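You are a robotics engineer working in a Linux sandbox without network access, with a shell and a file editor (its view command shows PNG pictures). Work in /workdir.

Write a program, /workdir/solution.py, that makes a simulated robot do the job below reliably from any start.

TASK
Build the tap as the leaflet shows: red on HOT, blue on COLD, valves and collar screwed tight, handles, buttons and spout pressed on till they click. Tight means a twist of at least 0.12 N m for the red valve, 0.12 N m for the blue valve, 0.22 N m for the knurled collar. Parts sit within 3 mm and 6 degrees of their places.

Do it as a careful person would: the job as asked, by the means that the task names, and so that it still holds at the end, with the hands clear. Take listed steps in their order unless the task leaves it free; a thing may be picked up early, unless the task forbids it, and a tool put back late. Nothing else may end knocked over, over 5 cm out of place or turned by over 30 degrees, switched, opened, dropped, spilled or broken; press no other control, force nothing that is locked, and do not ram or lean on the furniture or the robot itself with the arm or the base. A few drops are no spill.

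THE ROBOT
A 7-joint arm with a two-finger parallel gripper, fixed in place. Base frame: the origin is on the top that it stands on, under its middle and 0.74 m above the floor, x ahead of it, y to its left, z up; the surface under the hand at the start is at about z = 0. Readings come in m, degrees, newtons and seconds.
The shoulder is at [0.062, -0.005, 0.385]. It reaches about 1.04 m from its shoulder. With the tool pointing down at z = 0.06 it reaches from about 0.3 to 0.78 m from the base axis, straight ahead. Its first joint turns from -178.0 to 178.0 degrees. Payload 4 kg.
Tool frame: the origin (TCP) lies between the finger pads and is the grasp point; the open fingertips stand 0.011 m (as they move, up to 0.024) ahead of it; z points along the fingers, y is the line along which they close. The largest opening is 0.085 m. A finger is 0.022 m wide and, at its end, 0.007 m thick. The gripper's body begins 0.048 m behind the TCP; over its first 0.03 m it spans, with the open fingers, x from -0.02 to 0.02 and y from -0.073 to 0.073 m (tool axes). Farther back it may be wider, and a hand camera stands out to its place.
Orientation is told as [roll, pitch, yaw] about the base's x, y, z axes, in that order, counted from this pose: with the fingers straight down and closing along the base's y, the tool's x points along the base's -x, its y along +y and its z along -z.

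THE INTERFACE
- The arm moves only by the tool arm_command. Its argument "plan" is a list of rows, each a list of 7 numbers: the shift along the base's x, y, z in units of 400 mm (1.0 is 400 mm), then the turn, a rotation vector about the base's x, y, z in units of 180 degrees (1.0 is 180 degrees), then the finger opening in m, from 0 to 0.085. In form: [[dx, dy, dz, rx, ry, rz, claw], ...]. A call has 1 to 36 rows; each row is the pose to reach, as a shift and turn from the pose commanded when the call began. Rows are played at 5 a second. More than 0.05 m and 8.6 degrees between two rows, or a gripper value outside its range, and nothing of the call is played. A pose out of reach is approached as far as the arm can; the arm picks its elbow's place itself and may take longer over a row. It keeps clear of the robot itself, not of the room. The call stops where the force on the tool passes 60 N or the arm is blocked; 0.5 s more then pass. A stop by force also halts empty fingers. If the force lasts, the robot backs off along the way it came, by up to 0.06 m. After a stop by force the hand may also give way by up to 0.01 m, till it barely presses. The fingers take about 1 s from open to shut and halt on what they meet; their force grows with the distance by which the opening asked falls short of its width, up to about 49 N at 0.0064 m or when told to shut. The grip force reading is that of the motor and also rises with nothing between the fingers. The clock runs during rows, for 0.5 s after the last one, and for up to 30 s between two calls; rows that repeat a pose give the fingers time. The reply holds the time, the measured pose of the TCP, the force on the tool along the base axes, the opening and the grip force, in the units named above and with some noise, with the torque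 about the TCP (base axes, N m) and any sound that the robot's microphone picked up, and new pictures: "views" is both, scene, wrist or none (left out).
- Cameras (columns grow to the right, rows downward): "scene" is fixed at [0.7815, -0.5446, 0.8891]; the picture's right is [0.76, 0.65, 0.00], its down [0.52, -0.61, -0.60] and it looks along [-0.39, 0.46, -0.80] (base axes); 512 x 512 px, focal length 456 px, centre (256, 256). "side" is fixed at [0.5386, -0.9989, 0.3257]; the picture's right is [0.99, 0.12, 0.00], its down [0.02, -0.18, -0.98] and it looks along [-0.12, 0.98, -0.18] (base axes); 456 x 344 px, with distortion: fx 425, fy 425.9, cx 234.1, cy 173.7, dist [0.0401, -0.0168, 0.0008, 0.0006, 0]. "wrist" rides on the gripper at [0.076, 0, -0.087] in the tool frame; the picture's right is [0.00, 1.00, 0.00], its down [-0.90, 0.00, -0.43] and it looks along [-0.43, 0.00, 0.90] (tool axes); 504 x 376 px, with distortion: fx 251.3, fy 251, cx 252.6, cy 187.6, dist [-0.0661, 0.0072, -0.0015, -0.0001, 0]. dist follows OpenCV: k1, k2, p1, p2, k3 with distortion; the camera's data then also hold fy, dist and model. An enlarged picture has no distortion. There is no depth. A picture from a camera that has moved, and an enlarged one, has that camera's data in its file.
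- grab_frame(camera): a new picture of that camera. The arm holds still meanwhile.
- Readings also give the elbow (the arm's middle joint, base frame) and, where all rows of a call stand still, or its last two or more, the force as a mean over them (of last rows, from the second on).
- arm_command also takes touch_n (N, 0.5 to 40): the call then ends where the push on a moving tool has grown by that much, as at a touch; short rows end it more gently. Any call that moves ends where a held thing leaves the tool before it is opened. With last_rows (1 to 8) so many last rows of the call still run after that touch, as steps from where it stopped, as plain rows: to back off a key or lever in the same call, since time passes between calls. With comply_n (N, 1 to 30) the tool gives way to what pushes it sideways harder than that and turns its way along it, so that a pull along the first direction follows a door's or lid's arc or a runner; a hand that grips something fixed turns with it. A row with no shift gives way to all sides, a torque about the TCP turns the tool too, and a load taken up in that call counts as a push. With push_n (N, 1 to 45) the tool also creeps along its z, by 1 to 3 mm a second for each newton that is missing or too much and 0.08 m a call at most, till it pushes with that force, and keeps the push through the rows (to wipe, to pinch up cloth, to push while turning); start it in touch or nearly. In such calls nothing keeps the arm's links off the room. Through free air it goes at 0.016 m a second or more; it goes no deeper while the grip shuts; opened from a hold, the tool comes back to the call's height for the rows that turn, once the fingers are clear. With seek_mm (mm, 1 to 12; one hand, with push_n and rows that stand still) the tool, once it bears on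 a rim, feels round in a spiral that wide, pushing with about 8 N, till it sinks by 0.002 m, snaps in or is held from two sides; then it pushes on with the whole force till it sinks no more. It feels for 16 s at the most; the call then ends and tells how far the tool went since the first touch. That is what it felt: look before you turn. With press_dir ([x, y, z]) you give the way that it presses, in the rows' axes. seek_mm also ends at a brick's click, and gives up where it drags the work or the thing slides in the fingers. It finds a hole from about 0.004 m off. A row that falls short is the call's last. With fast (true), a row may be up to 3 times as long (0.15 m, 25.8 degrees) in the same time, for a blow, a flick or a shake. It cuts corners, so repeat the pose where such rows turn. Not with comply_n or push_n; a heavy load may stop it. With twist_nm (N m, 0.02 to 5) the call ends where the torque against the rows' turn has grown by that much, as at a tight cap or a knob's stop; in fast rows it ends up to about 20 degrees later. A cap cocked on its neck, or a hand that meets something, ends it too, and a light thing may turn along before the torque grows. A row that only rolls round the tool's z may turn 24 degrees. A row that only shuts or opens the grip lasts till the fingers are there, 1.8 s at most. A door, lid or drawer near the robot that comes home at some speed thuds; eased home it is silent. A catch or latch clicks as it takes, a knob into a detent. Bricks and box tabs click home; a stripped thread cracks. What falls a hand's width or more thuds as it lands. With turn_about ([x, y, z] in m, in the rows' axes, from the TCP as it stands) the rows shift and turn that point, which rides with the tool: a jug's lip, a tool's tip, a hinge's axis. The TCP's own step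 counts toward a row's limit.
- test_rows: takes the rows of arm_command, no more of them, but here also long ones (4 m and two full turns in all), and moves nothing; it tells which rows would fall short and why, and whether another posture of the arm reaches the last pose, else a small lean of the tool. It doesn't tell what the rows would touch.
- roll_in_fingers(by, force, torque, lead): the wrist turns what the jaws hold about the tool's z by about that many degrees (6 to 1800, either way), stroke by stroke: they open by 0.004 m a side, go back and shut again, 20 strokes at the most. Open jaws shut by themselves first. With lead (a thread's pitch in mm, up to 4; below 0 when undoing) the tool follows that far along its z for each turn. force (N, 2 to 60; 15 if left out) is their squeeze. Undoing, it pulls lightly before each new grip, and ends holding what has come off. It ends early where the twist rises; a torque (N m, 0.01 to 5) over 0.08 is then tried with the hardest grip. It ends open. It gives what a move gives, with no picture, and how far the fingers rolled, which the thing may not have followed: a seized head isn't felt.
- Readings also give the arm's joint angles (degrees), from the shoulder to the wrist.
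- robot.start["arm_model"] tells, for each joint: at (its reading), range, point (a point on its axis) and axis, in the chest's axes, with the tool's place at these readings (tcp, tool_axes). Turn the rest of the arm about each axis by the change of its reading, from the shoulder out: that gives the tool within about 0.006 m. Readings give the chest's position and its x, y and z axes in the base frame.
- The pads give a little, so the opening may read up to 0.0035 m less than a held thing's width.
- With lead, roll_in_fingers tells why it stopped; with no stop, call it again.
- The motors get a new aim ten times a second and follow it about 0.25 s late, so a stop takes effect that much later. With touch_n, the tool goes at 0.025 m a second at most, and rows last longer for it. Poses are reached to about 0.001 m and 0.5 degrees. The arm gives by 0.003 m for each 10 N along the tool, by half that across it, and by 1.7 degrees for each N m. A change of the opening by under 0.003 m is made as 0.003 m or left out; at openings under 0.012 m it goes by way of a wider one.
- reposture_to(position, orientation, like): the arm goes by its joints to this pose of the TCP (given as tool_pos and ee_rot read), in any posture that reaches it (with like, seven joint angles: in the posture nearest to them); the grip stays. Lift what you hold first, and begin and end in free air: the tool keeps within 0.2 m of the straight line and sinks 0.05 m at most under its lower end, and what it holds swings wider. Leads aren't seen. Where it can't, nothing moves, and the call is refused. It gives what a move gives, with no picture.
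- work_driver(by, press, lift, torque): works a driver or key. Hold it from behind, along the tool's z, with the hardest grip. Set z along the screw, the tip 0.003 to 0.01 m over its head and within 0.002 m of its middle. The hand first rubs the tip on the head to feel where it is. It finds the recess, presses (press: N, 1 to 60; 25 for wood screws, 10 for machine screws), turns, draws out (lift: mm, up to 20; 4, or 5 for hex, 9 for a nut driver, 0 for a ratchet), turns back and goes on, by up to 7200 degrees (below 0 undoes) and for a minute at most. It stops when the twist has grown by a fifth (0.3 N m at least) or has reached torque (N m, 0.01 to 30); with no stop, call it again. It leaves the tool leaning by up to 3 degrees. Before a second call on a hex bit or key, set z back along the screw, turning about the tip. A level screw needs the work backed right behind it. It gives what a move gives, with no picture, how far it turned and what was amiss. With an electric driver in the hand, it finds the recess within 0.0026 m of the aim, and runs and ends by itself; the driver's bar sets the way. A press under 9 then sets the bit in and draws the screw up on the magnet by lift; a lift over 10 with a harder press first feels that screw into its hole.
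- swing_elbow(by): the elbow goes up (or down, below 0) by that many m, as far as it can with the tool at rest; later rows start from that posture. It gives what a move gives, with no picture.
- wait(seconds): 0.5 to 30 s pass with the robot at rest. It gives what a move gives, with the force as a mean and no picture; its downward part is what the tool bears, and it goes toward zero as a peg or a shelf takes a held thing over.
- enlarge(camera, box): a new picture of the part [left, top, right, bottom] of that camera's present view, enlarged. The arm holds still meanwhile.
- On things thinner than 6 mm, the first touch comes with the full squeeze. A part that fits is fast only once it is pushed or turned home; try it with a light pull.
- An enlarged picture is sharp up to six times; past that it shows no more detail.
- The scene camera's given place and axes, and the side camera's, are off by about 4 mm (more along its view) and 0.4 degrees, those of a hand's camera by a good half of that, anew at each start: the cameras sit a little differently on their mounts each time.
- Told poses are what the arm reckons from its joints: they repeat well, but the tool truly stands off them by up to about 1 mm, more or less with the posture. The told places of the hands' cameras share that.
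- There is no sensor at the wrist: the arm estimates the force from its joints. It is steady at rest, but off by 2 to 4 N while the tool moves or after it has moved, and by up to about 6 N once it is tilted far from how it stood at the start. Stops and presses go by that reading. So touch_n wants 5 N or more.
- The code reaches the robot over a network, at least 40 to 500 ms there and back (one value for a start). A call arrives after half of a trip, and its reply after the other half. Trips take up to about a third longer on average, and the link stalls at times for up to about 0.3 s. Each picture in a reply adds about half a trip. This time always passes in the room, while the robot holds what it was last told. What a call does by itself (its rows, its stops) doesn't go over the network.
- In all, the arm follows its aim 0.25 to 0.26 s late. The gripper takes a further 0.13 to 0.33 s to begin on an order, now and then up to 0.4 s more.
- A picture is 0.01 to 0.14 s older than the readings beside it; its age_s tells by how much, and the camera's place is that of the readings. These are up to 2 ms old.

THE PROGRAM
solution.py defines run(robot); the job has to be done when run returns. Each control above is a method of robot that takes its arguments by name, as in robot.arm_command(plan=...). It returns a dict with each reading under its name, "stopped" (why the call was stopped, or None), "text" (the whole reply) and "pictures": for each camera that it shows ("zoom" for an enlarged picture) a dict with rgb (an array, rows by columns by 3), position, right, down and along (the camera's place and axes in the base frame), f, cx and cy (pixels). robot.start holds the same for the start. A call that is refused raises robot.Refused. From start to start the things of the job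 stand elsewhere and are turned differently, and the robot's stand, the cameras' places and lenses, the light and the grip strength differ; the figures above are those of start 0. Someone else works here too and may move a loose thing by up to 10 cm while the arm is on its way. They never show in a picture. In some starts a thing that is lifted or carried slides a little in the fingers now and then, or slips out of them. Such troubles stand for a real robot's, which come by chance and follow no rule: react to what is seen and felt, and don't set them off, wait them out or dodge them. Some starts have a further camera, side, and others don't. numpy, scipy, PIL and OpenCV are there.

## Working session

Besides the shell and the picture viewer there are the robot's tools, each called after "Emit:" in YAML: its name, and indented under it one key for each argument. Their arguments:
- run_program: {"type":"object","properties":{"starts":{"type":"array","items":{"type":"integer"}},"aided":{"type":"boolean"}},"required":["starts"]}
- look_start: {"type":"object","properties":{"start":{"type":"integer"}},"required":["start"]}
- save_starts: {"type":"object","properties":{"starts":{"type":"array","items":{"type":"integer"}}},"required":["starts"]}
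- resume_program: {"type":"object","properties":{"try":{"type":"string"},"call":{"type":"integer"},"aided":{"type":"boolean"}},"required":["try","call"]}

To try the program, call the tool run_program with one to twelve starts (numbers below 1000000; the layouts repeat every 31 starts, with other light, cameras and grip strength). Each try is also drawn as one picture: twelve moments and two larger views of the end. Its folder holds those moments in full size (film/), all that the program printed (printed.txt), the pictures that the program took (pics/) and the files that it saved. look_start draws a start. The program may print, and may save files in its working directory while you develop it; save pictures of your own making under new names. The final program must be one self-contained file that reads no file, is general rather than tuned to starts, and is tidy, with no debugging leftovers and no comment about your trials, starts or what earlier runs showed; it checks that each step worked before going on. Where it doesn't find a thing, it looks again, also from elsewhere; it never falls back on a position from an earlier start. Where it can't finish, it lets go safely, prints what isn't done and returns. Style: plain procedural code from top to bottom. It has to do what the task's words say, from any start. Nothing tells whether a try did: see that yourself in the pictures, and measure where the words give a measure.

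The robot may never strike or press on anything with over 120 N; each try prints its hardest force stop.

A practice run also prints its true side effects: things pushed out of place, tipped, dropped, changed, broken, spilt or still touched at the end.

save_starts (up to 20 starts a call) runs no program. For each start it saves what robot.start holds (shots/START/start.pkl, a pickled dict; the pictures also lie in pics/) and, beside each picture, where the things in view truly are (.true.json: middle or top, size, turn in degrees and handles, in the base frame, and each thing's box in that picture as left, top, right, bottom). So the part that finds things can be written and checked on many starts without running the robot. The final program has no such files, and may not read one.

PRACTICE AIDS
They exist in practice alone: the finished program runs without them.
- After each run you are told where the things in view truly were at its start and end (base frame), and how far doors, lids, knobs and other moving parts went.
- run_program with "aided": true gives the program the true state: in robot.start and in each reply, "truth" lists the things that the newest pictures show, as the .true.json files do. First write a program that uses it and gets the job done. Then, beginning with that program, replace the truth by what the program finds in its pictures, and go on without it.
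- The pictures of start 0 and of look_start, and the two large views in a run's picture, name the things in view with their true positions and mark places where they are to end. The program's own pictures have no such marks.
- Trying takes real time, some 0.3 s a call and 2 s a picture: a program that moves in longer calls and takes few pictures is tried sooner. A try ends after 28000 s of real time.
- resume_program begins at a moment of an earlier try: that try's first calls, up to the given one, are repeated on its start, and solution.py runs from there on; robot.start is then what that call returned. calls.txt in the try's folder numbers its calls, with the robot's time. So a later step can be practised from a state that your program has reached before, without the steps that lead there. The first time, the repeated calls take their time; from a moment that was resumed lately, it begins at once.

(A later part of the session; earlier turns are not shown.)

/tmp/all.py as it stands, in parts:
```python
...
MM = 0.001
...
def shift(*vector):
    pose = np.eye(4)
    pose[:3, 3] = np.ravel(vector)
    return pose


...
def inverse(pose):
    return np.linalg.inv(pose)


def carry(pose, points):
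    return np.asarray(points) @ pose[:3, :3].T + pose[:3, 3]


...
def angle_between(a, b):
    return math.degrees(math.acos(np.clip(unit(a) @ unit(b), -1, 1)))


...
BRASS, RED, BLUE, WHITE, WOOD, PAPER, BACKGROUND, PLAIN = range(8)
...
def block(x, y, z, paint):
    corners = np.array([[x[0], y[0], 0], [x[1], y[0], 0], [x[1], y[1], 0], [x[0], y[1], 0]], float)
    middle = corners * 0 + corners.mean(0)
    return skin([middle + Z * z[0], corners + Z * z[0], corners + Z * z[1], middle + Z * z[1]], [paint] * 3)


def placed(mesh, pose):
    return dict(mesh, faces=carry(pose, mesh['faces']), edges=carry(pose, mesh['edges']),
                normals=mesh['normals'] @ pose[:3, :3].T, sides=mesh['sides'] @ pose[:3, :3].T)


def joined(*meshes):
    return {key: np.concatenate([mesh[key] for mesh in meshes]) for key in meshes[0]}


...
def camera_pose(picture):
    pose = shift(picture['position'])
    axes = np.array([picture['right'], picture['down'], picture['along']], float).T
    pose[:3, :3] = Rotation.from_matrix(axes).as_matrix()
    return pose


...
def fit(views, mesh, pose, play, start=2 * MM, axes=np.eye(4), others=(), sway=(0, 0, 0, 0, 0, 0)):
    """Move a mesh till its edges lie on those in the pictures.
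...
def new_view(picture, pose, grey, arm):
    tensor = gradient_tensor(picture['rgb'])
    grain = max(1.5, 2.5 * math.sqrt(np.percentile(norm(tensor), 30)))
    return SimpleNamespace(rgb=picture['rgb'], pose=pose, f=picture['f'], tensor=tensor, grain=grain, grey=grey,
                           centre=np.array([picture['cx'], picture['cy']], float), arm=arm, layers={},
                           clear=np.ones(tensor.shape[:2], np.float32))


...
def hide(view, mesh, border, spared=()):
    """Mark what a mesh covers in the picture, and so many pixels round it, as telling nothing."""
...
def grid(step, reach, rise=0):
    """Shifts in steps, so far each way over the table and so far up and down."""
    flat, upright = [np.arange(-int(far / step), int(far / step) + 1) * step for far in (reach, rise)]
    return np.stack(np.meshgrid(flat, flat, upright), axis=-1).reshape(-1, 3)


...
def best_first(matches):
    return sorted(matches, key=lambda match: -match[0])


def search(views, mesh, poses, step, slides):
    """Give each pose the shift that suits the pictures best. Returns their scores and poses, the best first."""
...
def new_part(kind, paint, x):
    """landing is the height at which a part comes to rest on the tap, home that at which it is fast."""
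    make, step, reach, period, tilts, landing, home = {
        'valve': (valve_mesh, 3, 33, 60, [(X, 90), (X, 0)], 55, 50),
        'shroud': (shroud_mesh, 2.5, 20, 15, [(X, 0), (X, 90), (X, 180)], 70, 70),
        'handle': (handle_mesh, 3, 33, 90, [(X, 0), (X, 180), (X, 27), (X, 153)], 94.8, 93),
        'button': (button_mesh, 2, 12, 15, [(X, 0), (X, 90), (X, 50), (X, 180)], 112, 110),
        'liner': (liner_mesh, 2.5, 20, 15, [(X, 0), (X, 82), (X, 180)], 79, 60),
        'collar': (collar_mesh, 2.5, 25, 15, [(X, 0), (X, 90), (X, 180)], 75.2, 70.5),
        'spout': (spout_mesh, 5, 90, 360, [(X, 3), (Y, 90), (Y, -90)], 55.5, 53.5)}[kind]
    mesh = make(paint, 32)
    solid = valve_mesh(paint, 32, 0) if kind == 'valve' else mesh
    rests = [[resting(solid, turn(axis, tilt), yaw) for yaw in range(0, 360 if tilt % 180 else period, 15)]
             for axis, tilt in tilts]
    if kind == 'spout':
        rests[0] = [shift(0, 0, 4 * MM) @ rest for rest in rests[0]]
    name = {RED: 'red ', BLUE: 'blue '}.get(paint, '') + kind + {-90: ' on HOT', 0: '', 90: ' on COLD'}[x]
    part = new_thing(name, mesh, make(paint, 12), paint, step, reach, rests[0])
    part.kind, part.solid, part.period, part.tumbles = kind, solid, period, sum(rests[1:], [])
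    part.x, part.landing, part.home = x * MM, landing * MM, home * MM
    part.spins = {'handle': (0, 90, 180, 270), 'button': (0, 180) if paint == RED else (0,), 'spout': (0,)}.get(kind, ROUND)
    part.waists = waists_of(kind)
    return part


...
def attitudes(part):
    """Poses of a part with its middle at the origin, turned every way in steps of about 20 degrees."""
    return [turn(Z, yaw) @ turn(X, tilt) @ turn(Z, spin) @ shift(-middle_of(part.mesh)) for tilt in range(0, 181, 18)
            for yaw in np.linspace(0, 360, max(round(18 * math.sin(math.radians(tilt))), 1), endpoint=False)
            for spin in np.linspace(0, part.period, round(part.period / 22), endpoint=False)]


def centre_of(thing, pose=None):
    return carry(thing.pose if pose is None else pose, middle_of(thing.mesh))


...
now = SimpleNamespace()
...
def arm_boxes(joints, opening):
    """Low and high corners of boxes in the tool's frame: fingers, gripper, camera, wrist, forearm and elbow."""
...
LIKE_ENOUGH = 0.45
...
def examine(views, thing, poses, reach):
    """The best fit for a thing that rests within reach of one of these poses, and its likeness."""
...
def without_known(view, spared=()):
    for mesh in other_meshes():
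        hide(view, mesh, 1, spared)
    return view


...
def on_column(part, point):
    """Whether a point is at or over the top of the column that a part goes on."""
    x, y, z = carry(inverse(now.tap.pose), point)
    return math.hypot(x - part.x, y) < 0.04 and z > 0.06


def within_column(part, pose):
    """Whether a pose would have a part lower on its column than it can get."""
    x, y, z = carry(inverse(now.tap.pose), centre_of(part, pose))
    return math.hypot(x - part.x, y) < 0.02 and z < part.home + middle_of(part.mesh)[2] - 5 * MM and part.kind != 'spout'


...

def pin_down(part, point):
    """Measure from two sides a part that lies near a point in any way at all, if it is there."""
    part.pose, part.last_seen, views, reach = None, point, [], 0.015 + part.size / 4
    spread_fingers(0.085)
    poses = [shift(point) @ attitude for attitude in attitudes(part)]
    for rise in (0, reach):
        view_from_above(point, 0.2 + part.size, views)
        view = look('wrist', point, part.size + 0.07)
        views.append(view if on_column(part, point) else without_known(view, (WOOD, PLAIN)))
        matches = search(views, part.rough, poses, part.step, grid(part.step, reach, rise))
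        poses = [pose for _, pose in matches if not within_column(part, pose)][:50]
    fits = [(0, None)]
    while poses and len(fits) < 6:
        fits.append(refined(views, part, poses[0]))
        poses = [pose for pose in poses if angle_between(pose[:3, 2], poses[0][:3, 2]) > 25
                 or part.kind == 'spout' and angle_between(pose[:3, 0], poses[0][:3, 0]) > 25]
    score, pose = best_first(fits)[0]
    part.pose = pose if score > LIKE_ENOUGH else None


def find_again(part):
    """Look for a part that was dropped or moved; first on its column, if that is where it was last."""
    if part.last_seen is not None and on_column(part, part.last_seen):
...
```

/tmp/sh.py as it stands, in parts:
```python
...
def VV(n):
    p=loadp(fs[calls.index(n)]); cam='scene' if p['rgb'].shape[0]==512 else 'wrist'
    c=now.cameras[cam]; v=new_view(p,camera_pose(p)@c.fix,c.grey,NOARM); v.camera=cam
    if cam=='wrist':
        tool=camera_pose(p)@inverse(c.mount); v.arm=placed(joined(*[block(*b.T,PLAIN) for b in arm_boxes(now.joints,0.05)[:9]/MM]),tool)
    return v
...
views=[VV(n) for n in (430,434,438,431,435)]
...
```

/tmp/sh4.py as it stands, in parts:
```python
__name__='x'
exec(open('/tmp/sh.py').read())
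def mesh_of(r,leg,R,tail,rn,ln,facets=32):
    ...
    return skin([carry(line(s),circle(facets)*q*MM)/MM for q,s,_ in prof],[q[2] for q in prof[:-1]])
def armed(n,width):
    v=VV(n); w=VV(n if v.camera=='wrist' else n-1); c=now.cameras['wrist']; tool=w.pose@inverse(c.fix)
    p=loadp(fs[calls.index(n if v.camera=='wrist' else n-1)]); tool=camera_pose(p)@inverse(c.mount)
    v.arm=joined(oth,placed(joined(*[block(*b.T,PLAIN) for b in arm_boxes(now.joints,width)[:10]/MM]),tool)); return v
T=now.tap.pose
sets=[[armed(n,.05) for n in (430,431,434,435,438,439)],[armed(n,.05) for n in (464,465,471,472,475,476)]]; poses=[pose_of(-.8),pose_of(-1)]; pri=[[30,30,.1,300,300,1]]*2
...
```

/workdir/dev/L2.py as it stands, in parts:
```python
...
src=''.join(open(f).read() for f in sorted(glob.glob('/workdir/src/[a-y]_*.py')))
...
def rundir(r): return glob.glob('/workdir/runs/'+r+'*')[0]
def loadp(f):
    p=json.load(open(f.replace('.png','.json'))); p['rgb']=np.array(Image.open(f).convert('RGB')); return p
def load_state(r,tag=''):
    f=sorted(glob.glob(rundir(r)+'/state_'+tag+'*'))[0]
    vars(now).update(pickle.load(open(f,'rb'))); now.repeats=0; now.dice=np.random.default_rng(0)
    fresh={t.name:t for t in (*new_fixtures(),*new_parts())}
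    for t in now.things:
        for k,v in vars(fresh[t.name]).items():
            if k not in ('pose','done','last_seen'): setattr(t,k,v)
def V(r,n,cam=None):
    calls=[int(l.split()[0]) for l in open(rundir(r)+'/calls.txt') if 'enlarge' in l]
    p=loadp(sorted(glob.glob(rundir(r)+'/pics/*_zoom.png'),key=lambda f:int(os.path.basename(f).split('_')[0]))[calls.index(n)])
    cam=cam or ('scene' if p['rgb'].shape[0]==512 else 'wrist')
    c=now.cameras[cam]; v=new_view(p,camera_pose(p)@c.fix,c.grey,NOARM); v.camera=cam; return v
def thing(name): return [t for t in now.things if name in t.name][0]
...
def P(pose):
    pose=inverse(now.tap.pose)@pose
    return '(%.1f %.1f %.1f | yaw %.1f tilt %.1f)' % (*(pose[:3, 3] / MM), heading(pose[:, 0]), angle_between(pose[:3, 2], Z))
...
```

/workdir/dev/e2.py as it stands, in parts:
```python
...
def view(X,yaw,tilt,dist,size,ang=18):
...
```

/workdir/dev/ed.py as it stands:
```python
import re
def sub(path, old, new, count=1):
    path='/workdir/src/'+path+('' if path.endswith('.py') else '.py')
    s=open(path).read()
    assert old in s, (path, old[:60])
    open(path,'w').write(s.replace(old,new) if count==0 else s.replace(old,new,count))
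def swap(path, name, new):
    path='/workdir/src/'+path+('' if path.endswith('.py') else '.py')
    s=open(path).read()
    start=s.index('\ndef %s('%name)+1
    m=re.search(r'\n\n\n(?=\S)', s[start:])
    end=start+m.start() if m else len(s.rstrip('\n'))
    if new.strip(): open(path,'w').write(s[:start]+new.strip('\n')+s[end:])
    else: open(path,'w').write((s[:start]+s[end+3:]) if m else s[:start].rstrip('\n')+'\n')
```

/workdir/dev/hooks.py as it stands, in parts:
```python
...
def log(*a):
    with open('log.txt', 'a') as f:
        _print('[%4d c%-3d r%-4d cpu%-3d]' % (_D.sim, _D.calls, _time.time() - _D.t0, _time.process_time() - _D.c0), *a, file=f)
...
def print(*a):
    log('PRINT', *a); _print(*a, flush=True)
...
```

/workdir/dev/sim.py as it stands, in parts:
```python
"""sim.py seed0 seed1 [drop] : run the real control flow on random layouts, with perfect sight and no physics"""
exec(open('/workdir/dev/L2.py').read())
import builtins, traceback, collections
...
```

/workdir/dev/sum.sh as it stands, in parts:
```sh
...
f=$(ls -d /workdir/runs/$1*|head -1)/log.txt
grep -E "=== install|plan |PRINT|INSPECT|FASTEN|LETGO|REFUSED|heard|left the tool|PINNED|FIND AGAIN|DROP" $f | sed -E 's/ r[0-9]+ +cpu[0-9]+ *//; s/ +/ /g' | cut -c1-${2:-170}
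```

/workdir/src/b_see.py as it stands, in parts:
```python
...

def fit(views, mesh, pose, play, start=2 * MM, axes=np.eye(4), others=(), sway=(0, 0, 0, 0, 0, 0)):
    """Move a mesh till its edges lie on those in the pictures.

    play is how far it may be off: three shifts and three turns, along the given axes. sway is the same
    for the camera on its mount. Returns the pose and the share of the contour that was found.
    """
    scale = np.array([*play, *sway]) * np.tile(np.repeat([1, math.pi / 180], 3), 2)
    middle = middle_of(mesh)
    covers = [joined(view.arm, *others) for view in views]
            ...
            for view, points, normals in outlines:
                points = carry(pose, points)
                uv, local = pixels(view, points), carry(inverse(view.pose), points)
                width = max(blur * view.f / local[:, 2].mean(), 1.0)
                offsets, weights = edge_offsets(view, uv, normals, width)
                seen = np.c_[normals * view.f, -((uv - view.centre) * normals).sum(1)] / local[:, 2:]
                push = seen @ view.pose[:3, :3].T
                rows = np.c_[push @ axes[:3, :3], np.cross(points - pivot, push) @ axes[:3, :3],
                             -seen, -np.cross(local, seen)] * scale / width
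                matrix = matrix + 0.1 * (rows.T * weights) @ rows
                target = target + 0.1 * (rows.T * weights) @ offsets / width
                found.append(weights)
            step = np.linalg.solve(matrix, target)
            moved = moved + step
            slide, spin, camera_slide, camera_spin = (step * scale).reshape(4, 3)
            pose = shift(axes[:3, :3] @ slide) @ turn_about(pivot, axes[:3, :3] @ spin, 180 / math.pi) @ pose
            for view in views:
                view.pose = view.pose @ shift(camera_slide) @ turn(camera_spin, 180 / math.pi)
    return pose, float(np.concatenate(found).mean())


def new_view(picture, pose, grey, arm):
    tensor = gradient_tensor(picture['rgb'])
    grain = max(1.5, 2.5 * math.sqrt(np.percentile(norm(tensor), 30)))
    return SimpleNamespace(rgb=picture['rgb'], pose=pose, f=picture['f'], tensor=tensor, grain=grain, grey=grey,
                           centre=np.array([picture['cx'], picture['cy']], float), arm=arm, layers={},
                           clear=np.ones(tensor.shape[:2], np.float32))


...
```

```bash
cd /workdir; cat > /tmp/sh7.py <<'E'
__name__='x'
exec(open('/tmp/sh.py').read())
s=open('/tmp/sh4.py').read(); exec(s[s.index('def armed'):s.index('T=now.tap.pose')])
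import inspect as _i
fs_=src[src.index('def fit('):src.index('def new_view')]
fs_=fs_.replace("-seen, -np.cross(local, seen)] * scale","-seen * (view.camera == views[-1].camera), -np.cross(local, seen) * (view.camera == views[-1].camera)] * scale").replace("            for view in views:\n                view.pose","            for view in views[-1:]:\n                view.pose")
exec(fs_)
T=now.tap.pose; sp=thing('spout')
for c in (430,434,438,464,471,475,501,543,576,609):
    c=min([n for n in calls if n+1 in calls and VV(n+1).camera=='scene' and abs(n-c)<3],key=lambda n:abs(n-c)); out=[]
    for sw in (0.3,1.5):
        vs=[armed(n,.05) for n in (c,c+1)]; q=T@shift(-.0008,-.0008,.0525)
        q,e=fit(vs,sp.mesh,q,[MM, MM, 2 * MM, 2, 2, 5],2*MM,sway=[sw*MM,sw*MM,0,0,0,0]); out.append('%.2f'%e+P(q))
    print(c,*out)
for c in (415,451,487,525,562,595,631):
  out=[]
  for sw in (0,0.3,1.5):
    vs=[armed(n,.021) for n in (c,c+1,c+2)]
    q,e=fit(vs,sp.mesh,T@shift(0,0,.125),[3*MM]*3+[3]*3,2*MM,sway=[sw*MM,sw*MM,0,0,0,0]); out.append('%.2f'%e+P(q))
  print(c,*out)
E
OMP_NUM_THREADS=1 python /tmp/sh7.py; grep -E "TRUE swan.* 20[0-9]\." runs/035_start13/log.txt | sed -E 's/ r[0-9]+ +cpu[0-9]+ *//; s/ +/ /g'
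```

```text
84 84
430 0.80(-0.7 -1.0 51.9 | yaw -0.9 tilt 0.4) 0.80(-0.7 -1.0 51.9 | yaw -0.9 tilt 0.3)
434 0.81(-0.0 -0.7 51.7 | yaw -1.1 tilt 0.3) 0.81(0.3 -0.7 52.0 | yaw -1.0 tilt 0.1)
438 0.78(-0.2 -0.7 51.5 | yaw -0.9 tilt 0.5) 0.80(0.1 -0.8 51.7 | yaw -0.9 tilt 0.4)
464 0.82(-0.4 -1.0 51.7 | yaw -1.5 tilt 0.4) 0.83(-0.2 -1.1 52.1 | yaw -1.4 tilt 0.2)
471 0.78(0.0 -0.7 51.4 | yaw -1.5 tilt 0.4) 0.82(0.6 -0.5 51.8 | yaw -1.4 tilt 0.1)
475 0.80(-0.2 -0.7 51.2 | yaw -1.5 tilt 0.5) 0.80(-0.1 -0.7 51.6 | yaw -1.4 tilt 0.5)
501 0.84(-0.2 -0.7 52.0 | yaw -1.4 tilt 0.2) 0.84(-0.1 -0.9 52.0 | yaw -1.4 tilt 0.2)
543 0.77(-0.4 -0.4 51.7 | yaw -0.6 tilt 0.2) 0.77(-0.6 -0.3 51.5 | yaw -0.6 tilt 0.2)
576 0.81(-0.3 -0.6 51.3 | yaw -0.6 tilt 0.4) 0.81(-0.3 -0.7 51.2 | yaw -0.6 tilt 0.4)
609 0.79(-0.2 -0.6 52.1 | yaw -1.3 tilt 0.1) 0.80(0.0 -0.8 52.2 | yaw -1.3 tilt 0.1)
415 0.79(2.0 2.1 124.0 | yaw -0.8 tilt 1.6) 0.82(2.0 2.1 124.0 | yaw -0.9 tilt 1.6) 0.82(2.3 2.5 124.5 | yaw -1.0 tilt 1.6)
451 0.77(0.4 4.6 126.3 | yaw 0.2 tilt 3.2) 0.80(0.4 4.6 126.3 | yaw 0.0 tilt 3.1) 0.81(0.4 4.7 126.9 | yaw -0.1 tilt 3.1)
487 0.79(-0.3 5.2 126.1 | yaw 0.2 tilt 3.2) 0.80(-0.3 5.2 126.1 | yaw 0.0 tilt 3.1) 0.82(-0.3 5.4 126.7 | yaw -0.1 tilt 3.1)
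525 0.67(0.4 4.3 126.3 | yaw -0.1 tilt 3.1) 0.76(0.5 4.1 127.2 | yaw -0.1 tilt 3.1) 0.83(0.8 4.7 127.8 | yaw -0.1 tilt 3.1)
562 0.64(0.7 3.3 125.7 | yaw -0.1 tilt 2.5) 0.79(1.0 3.1 126.6 | yaw -0.2 tilt 2.4) 0.84(1.3 3.8 127.0 | yaw -0.2 tilt 2.5)
595 0.79(-0.5 4.9 125.5 | yaw 0.2 tilt 3.0) 0.82(-0.5 4.9 125.5 | yaw -0.0 tilt 2.9) 0.83(-0.6 5.1 125.9 | yaw -0.1 tilt 2.9)
631 0.77(-0.0 4.9 125.9 | yaw 0.2 tilt 3.1) 0.79(-0.0 4.9 125.9 | yaw 0.0 tilt 3.0) 0.80(-0.1 5.0 126.6 | yaw -0.1 tilt 3.0)
[1106 c414] TRUE swan neck spout [ 0.3 -47.9 202.1] yaw -1 tilt 1
[1174 c450] TRUE swan neck spout [ 0.3 -47.9 203.1] yaw 0 tilt 3
[1238 c486] TRUE swan neck spout [ -0.4 -47.2 203.1] yaw 0 tilt 3
[1301 c524] TRUE swan neck spout [ -0.4 -48.6 203.1] yaw 0 tilt 3
[1301 c525] TRUE swan neck spout [ 0.3 -47.9 203.1] yaw 0 tilt 3
[1301 c526] TRUE swan neck spout [ -0.4 -48.6 203.1] yaw 0 tilt 3
[1305 c528] TRUE swan neck spout [ 1. -47.2 202.1] yaw 0 tilt 1
[1359 c561] TRUE swan neck spout [ -0.4 -48.6 203.1] yaw 0 tilt 2
[1422 c594] TRUE swan neck spout [ -0.4 -47.2 202.1] yaw 0 tilt 3
[1482 c630] TRUE swan neck spout [ 0.3 -47.9 203.1] yaw 0 tilt 3
[1482 c631] TRUE swan neck spout [ 0.3 -47.9 202.1] yaw 0 tilt 3
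```

```bash
cd /workdir; python - <<'E'
exec(open('dev/ed.py').read())
sub('c_things',"(Y, -90)], 55.5, 53.5)","(Y, -90)], 57, 54)")
E
cat > /tmp/pn.py <<'E'
exec(open('dev/L2.py').read())
r='033_start13'
calls=[int(l.split()[0]) for l in open(rundir(r)+'/calls.txt') if 'enlarge' in l]
def spread_fingers(*a): pass
def view_from_above(*a): pass
_ref=refined
def refined(views,part,pose):
    s,q=_ref(views,part,pose); print('   %.2f'%s,P(pose),'->',P(q),'low %.1f'%(carry(q,part.points)[:,2].min()/MM)); return s,q
for a,b,pt,true in ((451,458,(175,-225,71),'163.5 -246.5 11'),(516,522,(52,-22,78),'9.5 -48.6 131'),(562,569,(199,-226,78),'162.1 -257.8 11'),(609,617,(200,-226,16),'201.8 -221.2 10.9')):
    load_state(r,'pin_c%d'%a); it=iter([n for n in calls if a<n<=b])
    def look(*x): return V(r,next(it))
    sp=thing('spout'); t=time.time(); pin_down(sp,carry(now.tap.pose,np.array(pt)*MM)); print(true,'->',sp.pose is not None and (carry(inverse(now.tap.pose),centre_of(sp))/MM).round(1),time.time()-t)
E
OMP_NUM_THREADS=1 python /tmp/pn.py
```

```text
   0.50 (94.9 -179.0 -12.8 | yaw 102.9 tilt 72.0) -> (90.2 -183.1 7.7 | yaw 78.6 tilt 82.2) low -2.0
   0.45 (106.7 -202.9 -50.0 | yaw 133.9 tilt 54.0) -> (91.8 -184.1 -22.1 | yaw 121.1 tilt 71.2) low -30.7
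   0.69 (94.9 -186.1 54.9 | yaw -76.8 tilt 108.0) -> (91.7 -188.4 11.6 | yaw -126.5 tilt 90.5) low 0.2
   0.54 (89.5 -192.2 40.4 | yaw 24.8 tilt 90.0) -> (91.0 -186.0 23.4 | yaw 20.2 tilt 89.8) low 0.2
   0.42 (85.9 -188.7 -8.3 | yaw -155.2 tilt 90.0) -> (91.3 -177.7 -2.1 | yaw -167.4 tilt 88.3) low -12.5
163.5 -246.5 11 -> [ 163.6 -246.2   11.6] 11.47205400466919
   0.75 (16.7 0.5 45.9 | yaw -0.2 tilt 0.0) -> (-0.8 -0.5 53.0 | yaw 10.9 tilt 0.3) low 52.9
   0.17 (-22.6 -43.7 -64.8 | yaw 83.3 tilt 18.0) -> (-31.7 -54.3 -68.2 | yaw 90.1 tilt 13.3) low -70.3
   0.25 (59.3 -44.3 19.1 | yaw -96.7 tilt 18.0) -> (61.5 -43.8 6.4 | yaw -90.4 tilt 17.4) low 3.8
   0.19 (69.7 -34.9 13.6 | yaw -87.2 tilt 54.0) -> (82.5 -40.1 5.6 | yaw -92.9 tilt 50.3) low -32.2
   0.21 (70.2 -55.7 -68.3 | yaw 92.8 tilt 54.0) -> (67.0 -39.3 -83.6 | yaw 100.7 tilt 53.6) low -90.7
9.5 -48.6 131 -> [  9.2 -50.1 130.2] 13.976535081863403
   0.67 (173.7 -161.9 18.0 | yaw 4.5 tilt 90.0) -> (178.9 -166.4 9.3 | yaw -106.6 tilt 91.0) low -4.2
   0.33 (177.4 -163.9 -11.7 | yaw 15.6 tilt 54.0) -> (176.6 -162.2 -5.0 | yaw 7.9 tilt 64.1) low -23.0
   0.44 (195.0 -167.6 33.4 | yaw 166.2 tilt 108.0) -> (179.7 -168.5 29.5 | yaw 174.0 tilt 101.9) low -3.6
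   0.42 (162.8 -179.6 75.3 | yaw -66.0 tilt 108.0) -> (172.6 -178.8 60.5 | yaw -80.3 tilt 107.6) low -16.2
   0.36 (190.5 -145.1 -12.6 | yaw 144.8 tilt 90.0) -> (175.5 -157.4 -20.0 | yaw 143.2 tilt 76.8) low -29.2
162.1 -257.8 11 -> [ 164.2 -257.5    7.5] 12.790666818618774
   0.49 (300.4 -233.8 -102.5 | yaw 5.8 tilt 36.0) -> (306.2 -238.2 -101.0 | yaw 1.6 tilt 35.5) low -106.0
   0.47 (249.9 -298.6 21.0 | yaw 4.5 tilt 90.0) -> (253.3 -298.7 11.2 | yaw -21.1 tilt 85.9) low 1.3
   0.46 (298.5 -238.2 -92.5 | yaw -178.1 tilt 36.0) -> (304.3 -249.9 -91.0 | yaw -178.7 tilt 35.0) low -95.9
   0.36 (250.1 -303.3 5.6 | yaw -140.8 tilt 72.0) -> (249.7 -303.1 12.4 | yaw -146.3 tilt 84.8) low -5.7
   0.38 (262.3 -297.0 -5.4 | yaw -174.2 tilt 36.0) -> (260.3 -301.4 -5.9 | yaw -176.9 tilt 35.0) low -10.8
201.8 -221.2 10.9 -> [ 266.1 -253.1  -19.2] 11.877983808517456
```

```bash
cd /workdir; python - <<'E'
exec(open('dev/ed.py').read())
swap('e_look','pin_down','''
def pin_down(part, point):
    """Measure from two sides a part that lies near a point in any way at all, if it is there."""
    part.pose, part.last_seen, views, reach = None, point, [], 0.015 + part.size / 4
    spread_fingers(0.085)
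    poses = [shift(point) @ attitude for attitude in attitudes(part)]
    for rise in (0, reach):
        view_from_above(point, 0.2 + part.size, views)
        view = look('wrist', point, part.size + 0.07)
        views.append(view if on_column(part, point) else without_known(view, (WOOD, PLAIN)))
        matches = search(views, part.rough, poses, part.step, grid(part.step, reach, rise))
        poses = [pose for _, pose in matches if not within_column(part, pose)][:50]
    fits = [examine(views, part, [shift(*point[:2], 0) @ rest for rest in part.rests + part.tumbles], reach)]
    while poses and len(fits) < 6:
        fits.append(refined(views, part, poses[0]))
        poses = [pose for pose in poses if angle_between(pose[:3, 2], poses[0][:3, 2]) > 25
                 or part.kind == 'spout' and angle_between(pose[:3, 0], poses[0][:3, 0]) > 25]
    for score, pose in best_first(fits):
        if score > LIKE_ENOUGH and carry(pose, part.points)[:, 2].min() > -3 * MM and not within_column(part, pose):
            part.pose = pose
            break
''')
E
cat > dev/pins.py <<'E'
"""replay every stored pin_down"""
exec(open('/workdir/dev/L2.py').read())
def spread_fingers(*a): pass
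def view_from_above(*a): pass
_lk=likeness; S=[]
def likeness(views,part,*a):
    s,q=_lk(views,part,*a); S.append('%.2f/%.0f'%(s,carry(q,part.points)[:,2].min()/MM)); return s,q
for f in sorted(sum([glob.glob('/workdir/runs/%s*/state_pin_c*.pkl'%a) for a in sys.argv[1:]],[])):
    r=f.split('/')[-2]; a=int(re.search(r'pin_c(\d+)',f)[1]); L=open(rundir(r)+'/log.txt').read()
    m=re.search(r' c%d .*  PIN (.*?) \[(.*?)\]'%a,L); d=re.search(r' c(\d+) .*PINNED (.*)',L[m.end():])
    if not d: continue
    calls=[int(l.split()[0]) for l in open(rundir(r)+'/calls.txt') if 'enlarge' in l]
    fs=sorted(glob.glob(rundir(r)+'/pics/*_zoom.png'),key=lambda f:int(os.path.basename(f).split('_')[0])); calls=calls[len(calls)-len(fs):]
    load_state(r,'pin_c%d'%a); it=iter([n for n in calls if a<n<=int(d[1])]); S.clear()
    def look(*x):
        p=loadp(fs[calls.index(next(it))]); c=now.cameras['wrist']; tool=camera_pose(p)@inverse(c.mount)
        arm=placed(joined(*[block(*b.T,PLAIN) for b in arm_boxes(now.joints,0.085)[:9]/MM]),tool)
        v=new_view(p,camera_pose(p)@c.fix,c.grey,arm); v.camera='wrist'; hide(v,arm,2); return v
    sp=thing(m[1]); t=time.time()
    try: pin_down(sp,carry(now.tap.pose,np.array(m[2].split(),float)*MM))
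    except Exception as e: print(r,a,'ERR',repr(e)); continue
    print(r,a,sp.name,sp.pose is not None and ((carry(inverse(now.tap.pose),centre_of(sp))/MM).round(1).tolist(),round(angle_between(sp.pose[:3,2],Z))),*S,'%ds'%(time.time()-t),'\n      was',re.sub(r' +',' ',d[2][len(sp.name):]),flush=True)
E
ls runs/*/state_pin* | cut -d/ -f2 | uniq -c; export OMP_NUM_THREADS=1; (python dev/pins.py 033 032 > /tmp/p1.txt 2>&1 &); timeout 550 python dev/pins.py 031 030 029 028 > /tmp/p2.txt 2>&1; cat /tmp/p1.txt /tmp/p2.txt
```

```text
     37 026_start2
      2 027_start0
      6 027_start3
      5 027_start5
      2 028_start4
      1 029_start4
      4 029_start6
      1 029_start7
      1 029_start8
      2 032_start10
     24 032_start11
      1 032_start4
      2 032_start9
      1 033_start10
      1 033_start11
      6 033_start13
032_start10 169 shroud on HOT ([-72.9, 89.9, 10.2], 0) 0.82/-1 0.82/-1 0.44/-6 0.27/-4 0.50/-5 0.28/-5 5s 
      was  (array([-72.9, 90. , 10.2]), '(-72.9 90.0 0.2 | yaw -39.1 tilt 0.4)') TRUE valve shroud [-72.8 89.2 10.9] yaw -194 tilt 0
032_start10 67 red valve on HOT ([199.8, -225.1, 12.3], 90) 0.77/-2 0.77/-2 0.43/-3 0.22/-35 0.77/-2 0.28/-8 5s 
      was  (array([ 199.8, -225.1, 12.3]), '(204.8 -252.7 12.3 | yaw -169.7 tilt 90.0)') TRUE red valve [ 199.6 -225.1 12.8] yaw -170 tilt 90
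032_start4 56 red valve on HOT ([74.5, 150.5, 12.1], 90) 0.83/-1 0.81/-1 0.25/-12 0.82/-1 0.83/-1 0.20/-25 3s 
      was  (array([ 74.5, 150.5, 12.1]), '(97.8 166.0 12.1 | yaw -56.4 tilt 89.9)') TRUE red valve [ 76.7 151.5 11.3] yaw -56 tilt 90
032_start9 50 red valve on HOT ([-93.4, 82.8, 12.7], 83) 0.74/-2 0.58/-0 0.26/-8 0.24/-35 0.21/-27 0.23/5 3s 
      was  (array([-93.4, 82.8, 12.7]), '(-66.4 76.5 9.1 | yaw -99.3 tilt 82.7)') TRUE red valve [-91.1 83. 12.6] yaw -103 tilt 82
032_start9 90 red valve on HOT ([-90.1, -0.1, 82.5], 0) 0.13/-0 0.78/55 0.28/43 0.30/53 0.18/71 3s 
      was  (array([-90.1, -0.1, 82.5]), '(-90.1 -0.2 54.5 | yaw 17.3 tilt 0.2)') TRUE red valve [-88.6 -0.5 82.5] yaw 197 tilt 0
033_start10 68 red valve on HOT ([200.1, -224.7, 12.1], 90) 0.75/-2 0.75/-2 0.41/-3 0.74/-2 0.24/-23 0.23/-38 3s 
      was  (array([ 200.2, -224.7, 12.1]), '(205.1 -252.2 12.1 | yaw -169.7 tilt 89.9)') TRUE red valve [ 200. -224.5 12.5] yaw -170 tilt 90
033_start11 66 red valve on HOT ([-149.9, -225.4, 11.8], 90) 0.76/-3 0.76/-3 0.21/-37 0.49/-4 0.15/-31 0.27/2 3s 
      was  (array([-150. , -225.4, 11.8]), '(-176.5 -234.2 11.9 | yaw 108.0 tilt 90.2)') TRUE red valve [-152. -223.9 12.5] yaw 108 tilt 90
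033_start13 101 blue valve on COLD ([-126.6, -224.4, 11.9], 90) 0.74/-2 0.74/-2 0.27/-9 0.15/-9 0.17/-11 0.15/-27 4s 
      was  (array([-126.6, -224.4, 11.8]), '(-148.1 -206.5 11.6 | yaw 51.1 tilt 89.4)') TRUE blue valve [-127. -223.5 12.2] yaw -310 tilt 90
033_start13 127 blue valve on COLD ([174.6, -175.5, 11.3], 91) 0.68/-2 0.68/-3 0.67/-2 0.20/-15 0.15/-18 0.15/-18 3s 
      was  (array([ 174.6, -175.5, 11.3]), '(148.4 -185.3 11.8 | yaw 110.4 tilt 91.2)') TRUE blue valve [ 175.1 -174.4 11.9] yaw -250 tilt 90
028_start4 49 red valve on HOT ([17.8, 87.5, 12.1], 90) 0.80/-1 0.78/-1 0.80/-1 0.27/-15 0.80/-1 0.33/2 4s 
      was  (array([17.8, 87.5, 12.1]), '(40.9 103.3 12.2 | yaw -55.6 tilt 90.3)') TRUE red valve [20.4 88.6 11.6] yaw -56 tilt 90
028_start4 69 red valve on HOT ([74.5, 150.3, 12.4], 90) 0.81/-1 0.81/-1 0.81/-1 0.63/0 0.22/-23 0.27/-17 5s 
      was  (array([ 74.5, 150.3, 12.4]), '(97.6 166.1 12.6 | yaw -55.6 tilt 90.3)') TRUE red valve [ 77.3 150.7 11.6] yaw -56 tilt 90
029_start4 56 red valve on HOT ([74.9, 150.5, 12.0], 90) 0.81/-1 0.82/-1 0.82/-1 0.18/-21 0.82/-1 0.21/-14 3s 
      was  (array([ 74.9, 150.5, 12.1]), '(98.3 165.9 12.0 | yaw -56.7 tilt 89.9)') TRUE red valve [ 77.2 150.7 11.6] yaw -57 tilt 90
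029_start6 109 blue valve on COLD ([49.5, 150.2, 11.8], 90) 0.65/-2 0.65/-2 0.37/-6 0.21/-35 0.13/-22 0.12/-6 3s 
      was  (array([ 49.6, 150.2, 11.8]), '(52.2 178.1 12.0 | yaw -5.8 tilt 90.4)') TRUE blue valve [ 50.7 151.3 12.4] yaw -6 tilt 90
029_start6 126 blue valve on COLD ([49.6, 150.3, 12.0], 90) 0.65/-2 0.65/-2 0.38/-7 0.14/-14 0.16/-14 0.13/-3 3s 
      was  (array([ 49.6, 150.3, 11.9]), '(52.3 178.1 12.0 | yaw -5.6 tilt 90.3)') TRUE blue valve [ 50.7 151.3 12.4] yaw -6 tilt 90
029_start6 149 blue valve on COLD ([63.0, 130.7, 12.7], 82) 0.60/-2 0.61/-2 0.61/-2 0.26/-9 0.17/-21 0.12/-24 4s 
      was  (array([ 62.9, 130.8, 12.6]), '(70.0 157.6 8.8 | yaw -1.5 tilt 82.0)') TRUE blue valve [ 63.4 131.6 13.4] yaw -28 tilt 82
029_start6 431 spout ([-251.4, -4.2, 79.3], 3) 0.79/4 0.79/3 0.58/4 0.36/-14 0.37/-14 0.39/21 13s 
      was  (array([-251.4, -4.5, 80.3]), '(-249.9 48.6 5.5 | yaw 0.8 tilt 2.4)') TRUE swan neck spout [-251.1 -2.5 81.4] yaw 1 tilt 3
029_start7 96 blue valve on COLD ([-205.2, -286.7, 11.9], 90) 0.78/-2 0.78/-2 0.77/-2 0.13/-17 0.22/-35 0.18/-13 3s 
      was  (array([-205.3, -286.7, 11.8]), '(-232.8 -281.6 12.0 | yaw 79.0 tilt 90.3)') TRUE blue valve [-206.1 -286. 12.2] yaw 79 tilt 90
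029_start8 65 red valve on HOT ([-24.5, -299.8, 12.2], 90) 0.81/-2 0.81/-2 0.21/-21 0.36/-0 0.24/-37 0.21/-18 3s 
      was  (array([ -24.5, -299.8, 12.2]), '(-36.8 -274.7 12.2 | yaw 26.1 tilt 89.9)') TRUE red valve [ -26.8 -298.4 12.6] yaw 26 tilt 90
```

```bash
cd /workdir; sed -i 's/\[:, 2\].min() > -3 \* MM and not within_column/[:, 2].min() > -5 * MM and not within_column/' src/e_look.py; sleep 100; tail -n +19 /tmp/p1.txt | cut -c1-210; export OMP_NUM_THREADS=1; timeout 400 python dev/pins.py 026 027 > /tmp/p2.txt 2>&1; cut -c1-210 /tmp/p2.txt
```

```text
033_start13 451 spout ([163.8, -246.3, 10.9], 90) 0.70/0 0.50/-2 0.45/-31 0.69/0 0.54/0 0.42/-12 12s 
      was  (array([ 164.5, -246.9, 8. ]), '(93.0 -189.6 3.7 | yaw 118.3 tilt 87.2)') TRUE swan neck spout [ 163.5 -246.5 11. ] yaw -147 tilt 90
033_start13 516 spout ([9.2, -50.1, 130.2], 0) 0.13/0 0.75/53 0.17/-70 0.25/4 0.19/-32 0.21/-91 12s 
      was  (array([ 7.8, -48.7, 130.8]), '(-5.1 9.5 61.0 | yaw 10.7 tilt 7.0)') TRUE swan neck spout [ 9.5 -48.6 131.1] yaw 11 tilt 0
033_start13 562 spout ([164.0, -257.8, 9.3], 91) 0.66/-3 0.67/-4 0.33/-23 0.44/-4 0.42/-16 0.36/-29 11s 
      was  (array([ 165.2, -257.9, 2.2]), '(176.7 -166.9 5.4 | yaw -16.4 tilt 85.0)') TRUE swan neck spout [ 162.1 -257.8 11. ] yaw -208 tilt 90
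033_start13 609 spout ([200.8, -223.4, 11.2], 90) 0.66/-1 0.49/-106 0.47/1 0.46/-96 0.36/-6 0.38/-11 11s 
      was  (array([ 200.6, -222.4, 11.4]), '(252.1 -298.4 11.5 | yaw 35.7 tilt 91.0)') TRUE swan neck spout [ 201.8 -221.2 10.9] yaw 16 tilt 90
026_start2 108 red valve on HOT ([-196.0, -231.7, 15.2], 82) 0.55/-1 0.56/-1 0.33/-6 0.19/-25 0.56/-1 0.15/-11 4s 
      was  (array([-195.7, -231.7, 14.7]), '(-177.1 -252.3 11.2 | yaw -137.6 tilt 82.9)') TRUE red valve [-194.9 -231.6 14.1] yaw -151 tilt 82
026_start2 148 red valve on HOT ([-224.6, -249.6, 14.1], 82) 0.76/-2 0.76/-2 0.28/-6 0.16/-22 0.28/-41 0.19/-29 4s 
      was  (array([-224.6, -249.6, 14.2]), '(-211.9 -274.3 10.3 | yaw -152.8 tilt 82.0)') TRUE red valve [-223.9 -249.3 14.2] yaw -166 tilt 82
026_start2 208 blue valve on COLD ([75.3, -150.0, 11.9], 90) 0.77/-3 0.76/-3 0.76/-3 0.19/-23 0.15/-11 0.19/-17 3s 
      was  (array([ 75.3, -150. , 11.9]), '(101.5 -159.8 11.8 | yaw -110.4 tilt 89.9)') TRUE blue valve [ 76.5 -149.3 12.6] yaw -111 tilt 90
026_start2 223 blue valve on COLD ([78.5, -218.2, 13.3], 82) 0.72/-2 0.72/-2 0.21/-10 0.18/-24 0.72/-2 0.15/-12 3s 
      was  (array([ 78.5, -218.2, 13.4]), '(100.8 -234.6 9.5 | yaw -113.3 tilt 82.1)') TRUE blue valve [ 79.4 -217.2 13.6] yaw -126 tilt 82
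026_start2 246 blue valve on COLD ([63.4, -206.3, 11.8], 91) 0.70/-3 0.70/-3 0.42/-6 0.13/-23 0.15/-10 0.13/-15 3s 
      was  (array([ 63.4, -206.3, 11.9]), '(86.5 -222.0 12.0 | yaw -124.1 tilt 90.3)') TRUE blue valve [ 64.6 -205.2 12.6] yaw -124 tilt 90
026_start2 318 shroud on HOT ([-89.2, -0.4, 80.3], 2) 0.35/-1 0.64/69 0.24/66 0.47/62 0.25/74 0.35/60 4s 
      was  (array([-89.2, -0.4, 80.3]), '(-89.5 -0.3 70.3 | yaw 90.7 tilt 1.7)') TRUE valve shroud [-126.4 -191.3 11. ] yaw -215 tilt 0
026_start2 343 shroud on COLD ([-128.7, -186.3, 10.3], 0) 0.80/-1 0.79/-1 0.40/-6 0.78/-1 0.29/-4 0.79/-1 4s 
      was  (array([-128.7, -186.2, 10.3]), '(-128.7 -186.1 0.3 | yaw -52.0 tilt 0.7)') TRUE valve shroud [-127.8 -185.6 11. ] yaw -221 tilt 0
026_start2 431 blue handle on COLD ([235.9, -248.0, 10.7], 179) 0.36/-1 0.49/-7 0.50/-7 0.65/-1 0.42/-6 0.22/-12 8s 
      was  (array([ 235.9, -248. , 10.7]), '(236.0 -247.9 21.7 | yaw -149.9 tilt 179.0)') TRUE blue cross handle [ 234.3 -253.2 11.4] yaw 76 tilt 0
026_start2 460 blue handle on COLD ([71.9, -175.1, 10.8], 0) 0.68/-1 0.67/-1 0.51/5 0.67/-1 0.37/-4 0.42/-2 7s 
      was  (array([ 71.9, -175. , 10.7]), '(71.9 -175.0 -0.3 | yaw 4.4 tilt 0.0)') TRUE blue cross handle [ 72.3 -174.8 11.6] yaw 4 tilt 0
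026_start2 512 red button on HOT ([-37.8, -120.6, 8.5], 179) 0.80/-0 0.80/-0 0.68/-3 0.51/-4 0.79/-0 0.76/-0 3s 
      was  (array([ -37.8, -120.6, 8.5]), '(-37.8 -120.6 16.5 | yaw -42.1 tilt 179.4)') TRUE red index button [ -36.6 -119.8 8.8] yaw -199 tilt 180
026_start2 534 red button on HOT ([-74.5, -200.2, 8.2], 179) 0.80/-1 0.80/-1 0.65/-4 0.79/-1 0.65/-4 0.66/-4 3s 
      was  (array([ -74.5, -200.2, 8.2]), '(-74.4 -200.2 16.2 | yaw -110.3 tilt 179.1)') TRUE red index button [ -73.3 -199. 8.9] yaw -208 tilt 180
026_start2 554 red button on HOT ([-74.0, -199.5, 8.8], 180) 0.80/-0 0.80/-0 0.79/-0 0.67/-3 0.80/-0 0.51/-2 3s 
      was  (array([ -73.9, -199.5, 8.8]), '(-74.0 -199.5 16.8 | yaw -54.9 tilt 179.5)') TRUE red index button [ -73.3 -199. 8.9] yaw -215 tilt 180
026_start2 574 red button on HOT ([-74.4, -199.9, 8.1], 180) 0.78/-1 0.78/-1 0.78/-1 0.64/-4 0.41/-4 0.78/-1 4s 
      was  (array([ -74.4, -199.9, 8.1]), '(-74.5 -199.9 16.1 | yaw 119.7 tilt 178.9)') TRUE red index button [ -73.3 -199. 8.9] yaw -220 tilt 180
026_start2 594 red button on HOT ([-74.2, -199.5, 8.2], 180) 0.79/-1 0.79/-1 0.78/-1 0.63/-4 0.79/-1 0.63/-4 4s 
      was  (array([ -74.2, -199.5, 8.2]), '(-74.2 -199.5 16.2 | yaw -35.4 tilt 179.8)') TRUE red index button [ -73.3 -199. 8.9] yaw -218 tilt 180
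026_start2 614 red button on HOT ([-74.4, -199.6, 8.4], 180) 0.75/-1 0.74/-1 0.61/-3 0.61/-3 0.49/-2 0.59/-3 4s 
      was  (array([ -74.4, -199.6, 8.3]), '(-74.5 -199.6 16.3 | yaw -57.5 tilt 179.5)') TRUE red index button [ -73.3 -199. 8.9] yaw -223 tilt 180
026_start2 634 red button on HOT ([-74.8, -199.7, 8.3], 180) 0.77/-1 0.76/-1 0.63/-4 0.77/-1 0.77/-1 0.64/-4 3s 
      was  (array([ -74.8, -199.7, 8.2]), '(-74.8 -199.7 16.2 | yaw -50.5 tilt 179.5)') TRUE red index button [ -73.3 -199. 8.9] yaw 131 tilt 180
026_start2 654 red button on HOT ([-74.8, -199.6, 8.1], 180) 0.80/-1 0.80/-1 0.65/-4 0.51/-2 0.66/-4 0.66/-4 3s 
      was  (array([ -74.8, -199.6, 8.1]), '(-74.8 -199.7 16.1 | yaw -40.9 tilt 179.6)') TRUE red index button [ -74. -199.7 8.9] yaw 125 tilt 180
026_start2 66 red valve on HOT ([-195.4, -231.0, 13.4], 84) 0.62/-2 0.22/-14 0.24/-18 0.27/-21 0.17/-44 0.17/-40 3s 
      was  (array([-195.7, -231.7, 14.7]), '(-177.1 -252.3 11.2 | yaw -137.6 tilt 82.9)') TRUE red valve [-194.9 -231.6 14.1] yaw -151 tilt 82
026_start2 674 red button on HOT ([-74.7, -200.5, 7.9], 180) 0.72/-1 0.73/-1 0.60/-4 0.61/-4 0.59/-4 0.72/-1 3s 
      was  (array([ -74.7, -200.5, 7.9]), '(-74.8 -200.5 15.9 | yaw -35.2 tilt 179.6)') TRUE red index button [ -74. -199.7 8.9] yaw 128 tilt 180
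026_start2 694 red button on HOT ([-75.0, -199.9, 8.3], 179) 0.78/-1 0.78/-1 0.64/-3 0.64/-3 0.62/-3 0.79/-1 4s 
      was  (array([ -75. , -199.9, 8.3]), '(-75.1 -200.0 16.3 | yaw 150.6 tilt 179.0)') TRUE red index button [ -74. -199.7 8.9] yaw 130 tilt 180
026_start2 714 red button on HOT ([-74.5, -199.8, 8.2], 180) 0.79/-1 0.79/-1 0.65/-4 0.51/-2 0.65/-4 0.65/-4 3s 
      was  (array([ -74.5, -199.8, 8.1]), '(-74.5 -199.8 16.1 | yaw -44.4 tilt 179.7)') TRUE red index button [ -73.3 -199. 8.9] yaw 129 tilt 180
026_start2 734 red button on HOT ([-74.1, -200.1, 8.4], 180) 0.78/-0 0.78/-1 0.77/-1 0.64/-3 0.78/-0 0.64/-3 4s 
      was  (array([ -74.1, -200.1, 8.4]), '(-74.1 -200.1 16.4 | yaw 139.0 tilt 179.6)') TRUE red index button [ -73.3 -199. 8.9] yaw 132 tilt 180
026_start2 74 red valve on HOT ([-179.2, -225.0, 12.9], 84) 0.73/-3 0.64/-1 0.55/-26 0.33/-43 0.29/-37 0.29/6 3s 
      was  (array([-195.7, -231.7, 14.7]), '(-177.1 -252.3 11.2 | yaw -137.6 tilt 82.9)') TRUE red valve [-194.9 -231.6 14.1] yaw -151 tilt 82
026_start2 755 red button on HOT ([-74.4, -200.2, 7.7], 180) 0.80/-1 0.80/-1 0.80/-1 0.66/-4 0.80/-1 0.55/-2 3s 
      was  (array([ -74.4, -200.1, 7.7]), '(-74.5 -200.2 15.7 | yaw -50.8 tilt 179.5)') TRUE red index button [ -74. -199.7 8.9] yaw 132 tilt 180
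026_start2 775 red button on HOT ([-74.8, -200.3, 8.1], 180) 0.79/-1 0.79/-1 0.66/-4 0.40/-5 0.79/-1 0.78/-1 3s 
      was  (array([ -74.8, -200.3, 8.1]), '(-74.8 -200.4 16.1 | yaw -35.1 tilt 179.4)') TRUE red index button [ -74. -199.7 8.9] yaw -222 tilt 180
026_start2 795 red button on HOT ([-75.0, -199.8, 8.2], 180) 0.80/-1 0.79/-1 0.65/-4 0.38/-5 0.80/-1 0.52/-2 3s 
      was  (array([ -75. , -199.8, 8.2]), '(-74.9 -199.8 16.2 | yaw -45.2 tilt 179.6)') TRUE red index button [ -74. -199.7 8.9] yaw -219 tilt 180
026_start2 80 red valve on HOT ([-195.7, -231.1, 13.2], 83) 0.64/-3 0.31/-20 0.27/-18 0.30/-23 0.17/-46 0.22/-46 3s 
      was  (array([-195.7, -231.7, 14.7]), '(-177.1 -252.3 11.2 | yaw -137.6 tilt 82.9)') TRUE red valve [-194.9 -231.6 14.1] yaw -151 tilt 82
026_start2 815 red button on HOT ([-75.1, -200.3, 7.8], 180) 0.80/-1 0.80/-1 0.67/-4 0.80/-1 0.81/-1 0.37/-5 4s 
      was  (array([ -75.1, -200.3, 7.8]), '(-75.1 -200.3 15.8 | yaw -41.9 tilt 179.6)') TRUE red index button [ -74. -199.7 8.9] yaw 132 tilt 180
026_start2 835 red button on HOT ([-74.8, -200.4, 8.4], 180) 0.77/-0 0.77/-1 0.63/-3 0.44/-4 0.76/-1 0.75/-1 4s 
      was  (array([ -74.8, -200.4, 8.4]), '(-74.8 -200.4 16.4 | yaw -53.6 tilt 179.7)') TRUE red index button [ -74. -199.7 8.9] yaw -222 tilt 180
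026_start2 855 red button on HOT ([-75.0, -199.9, 8.1], 180) 0.78/-1 0.77/-1 0.64/-4 0.65/-4 0.63/-4 0.77/-1 3s 
      was  (array([ -75. , -199.9, 8.1]), '(-75.0 -199.9 16.1 | yaw -40.1 tilt 179.8)') TRUE red index button [ -74. -199.7 8.9] yaw 133 tilt 180
026_start2 875 red button on HOT ([-74.8, -200.6, 8.3], 180) 0.80/-1 0.80/-1 0.80/-1 0.65/-3 0.80/-1 0.64/-3 3s 
      was  (array([ -74.8, -200.6, 8.3]), '(-74.8 -200.6 16.3 | yaw 14.8 tilt 179.7)') TRUE red index button [ -74. -199.7 8.9] yaw -221 tilt 180
026_start2 895 red button on HOT ([-74.4, -199.3, 8.3], 180) 0.80/-1 0.80/-1 0.80/-1 0.65/-3 0.80/-1 0.66/-4 3s 
      was  (array([ -74.4, -199.3, 8.3]), '(-74.4 -199.3 16.3 | yaw -50.0 tilt 179.7)') TRUE red index button [ -73.3 -199. 8.9] yaw 132 tilt 180
026_start2 90 red valve on HOT ([-195.8, -231.2, 13.2], 84) 0.61/-2 0.28/-23 0.29/-21 0.30/-23 0.23/-36 0.19/-42 4s 
      was  (array([-195.7, -231.7, 14.7]), '(-177.1 -252.3 11.2 | yaw -137.6 tilt 82.9)') TRUE red valve [-194.9 -231.6 14.1] yaw -151 tilt 82
026_start2 915 red button on HOT ([-74.9, -200.6, 7.9], 180) 0.81/-1 0.80/-1 0.65/-4 0.81/-1 0.41/-5 0.80/-1 6s 
      was  (array([ -74.9, -200.6, 7.9]), '(-75.0 -200.6 15.9 | yaw -53.6 tilt 179.4)') TRUE red index button [ -74. -199.7 8.9] yaw 126 tilt 180
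026_start2 935 red button on HOT ([-74.8, -199.8, 8.0], 180) 0.79/-1 0.78/-1 0.65/-4 0.64/-4 0.48/-3 0.79/-1 4s 
      was  (array([ -74.8, -199.8, 8. ]), '(-74.8 -199.8 16.0 | yaw -63.6 tilt 179.9)') TRUE red index button [ -74. -199.7 8.9] yaw 126 tilt 180
026_start2 955 red button on HOT ([-74.8, -200.3, 8.0], 179) 0.81/-1 0.81/-1 0.66/-4 0.39/-4 0.80/-1 0.80/-1 4s 
      was  (array([ -74.8, -200.2, 8. ]), '(-74.9 -200.4 16.0 | yaw 149.0 tilt 179.0)') TRUE red index button [ -74. -199.7 8.9] yaw 117 tilt 180
026_start2 99 red valve on HOT ([-195.5, -231.1, 13.3], 84) 0.60/-2 0.31/-13 0.29/-22 0.16/-36 0.18/-40 0.18/-51 3s 
      was  (array([-195.7, -231.7, 14.7]), '(-177.1 -252.3 11.2 | yaw -137.6 tilt 82.9)') TRUE red valve [-194.9 -231.6 14.1] yaw -151 tilt 82
027_start0 133 blue valve on COLD ([150.5, -250.0, 11.7], 90) 0.76/-3 0.76/-3 0.33/-9 0.15/-13 0.15/-9 0.14/-18 3s 
      was  (array([ 150.5, -250. , 11.7]), '(125.3 -262.4 11.8 | yaw 116.1 tilt 90.3)') TRUE blue valve [ 149.7 -251.3 12.4] yaw 116 tilt 90
027_start0 69 red valve on HOT ([152.7, -247.2, 12.4], 82) 0.80/-3 0.81/-3 0.70/-2 0.26/-40 0.30/-10 0.21/-22 3s 
      was  (array([ 152.7, -247.2, 12.4]), '(173.8 -229.2 8.5 | yaw -49.5 tilt 82.1)') TRUE red valve [ 152.5 -248.4 13.4] yaw -50 tilt 82
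Traceback (most recent call last):
  File "/workdir/dev/pins.py", line 12, in <module>
    calls=[int(l.split()[0]) for l in open(rundir(r)+'/calls.txt') if 'enlarge' in l]
                                      ~~~~^^^^^^^^^^^^^^^^^^^^^^^^
FileNotFoundError: [Errno 2] No such file or directory: '/workdir/runs/027_start3/calls.txt'
```

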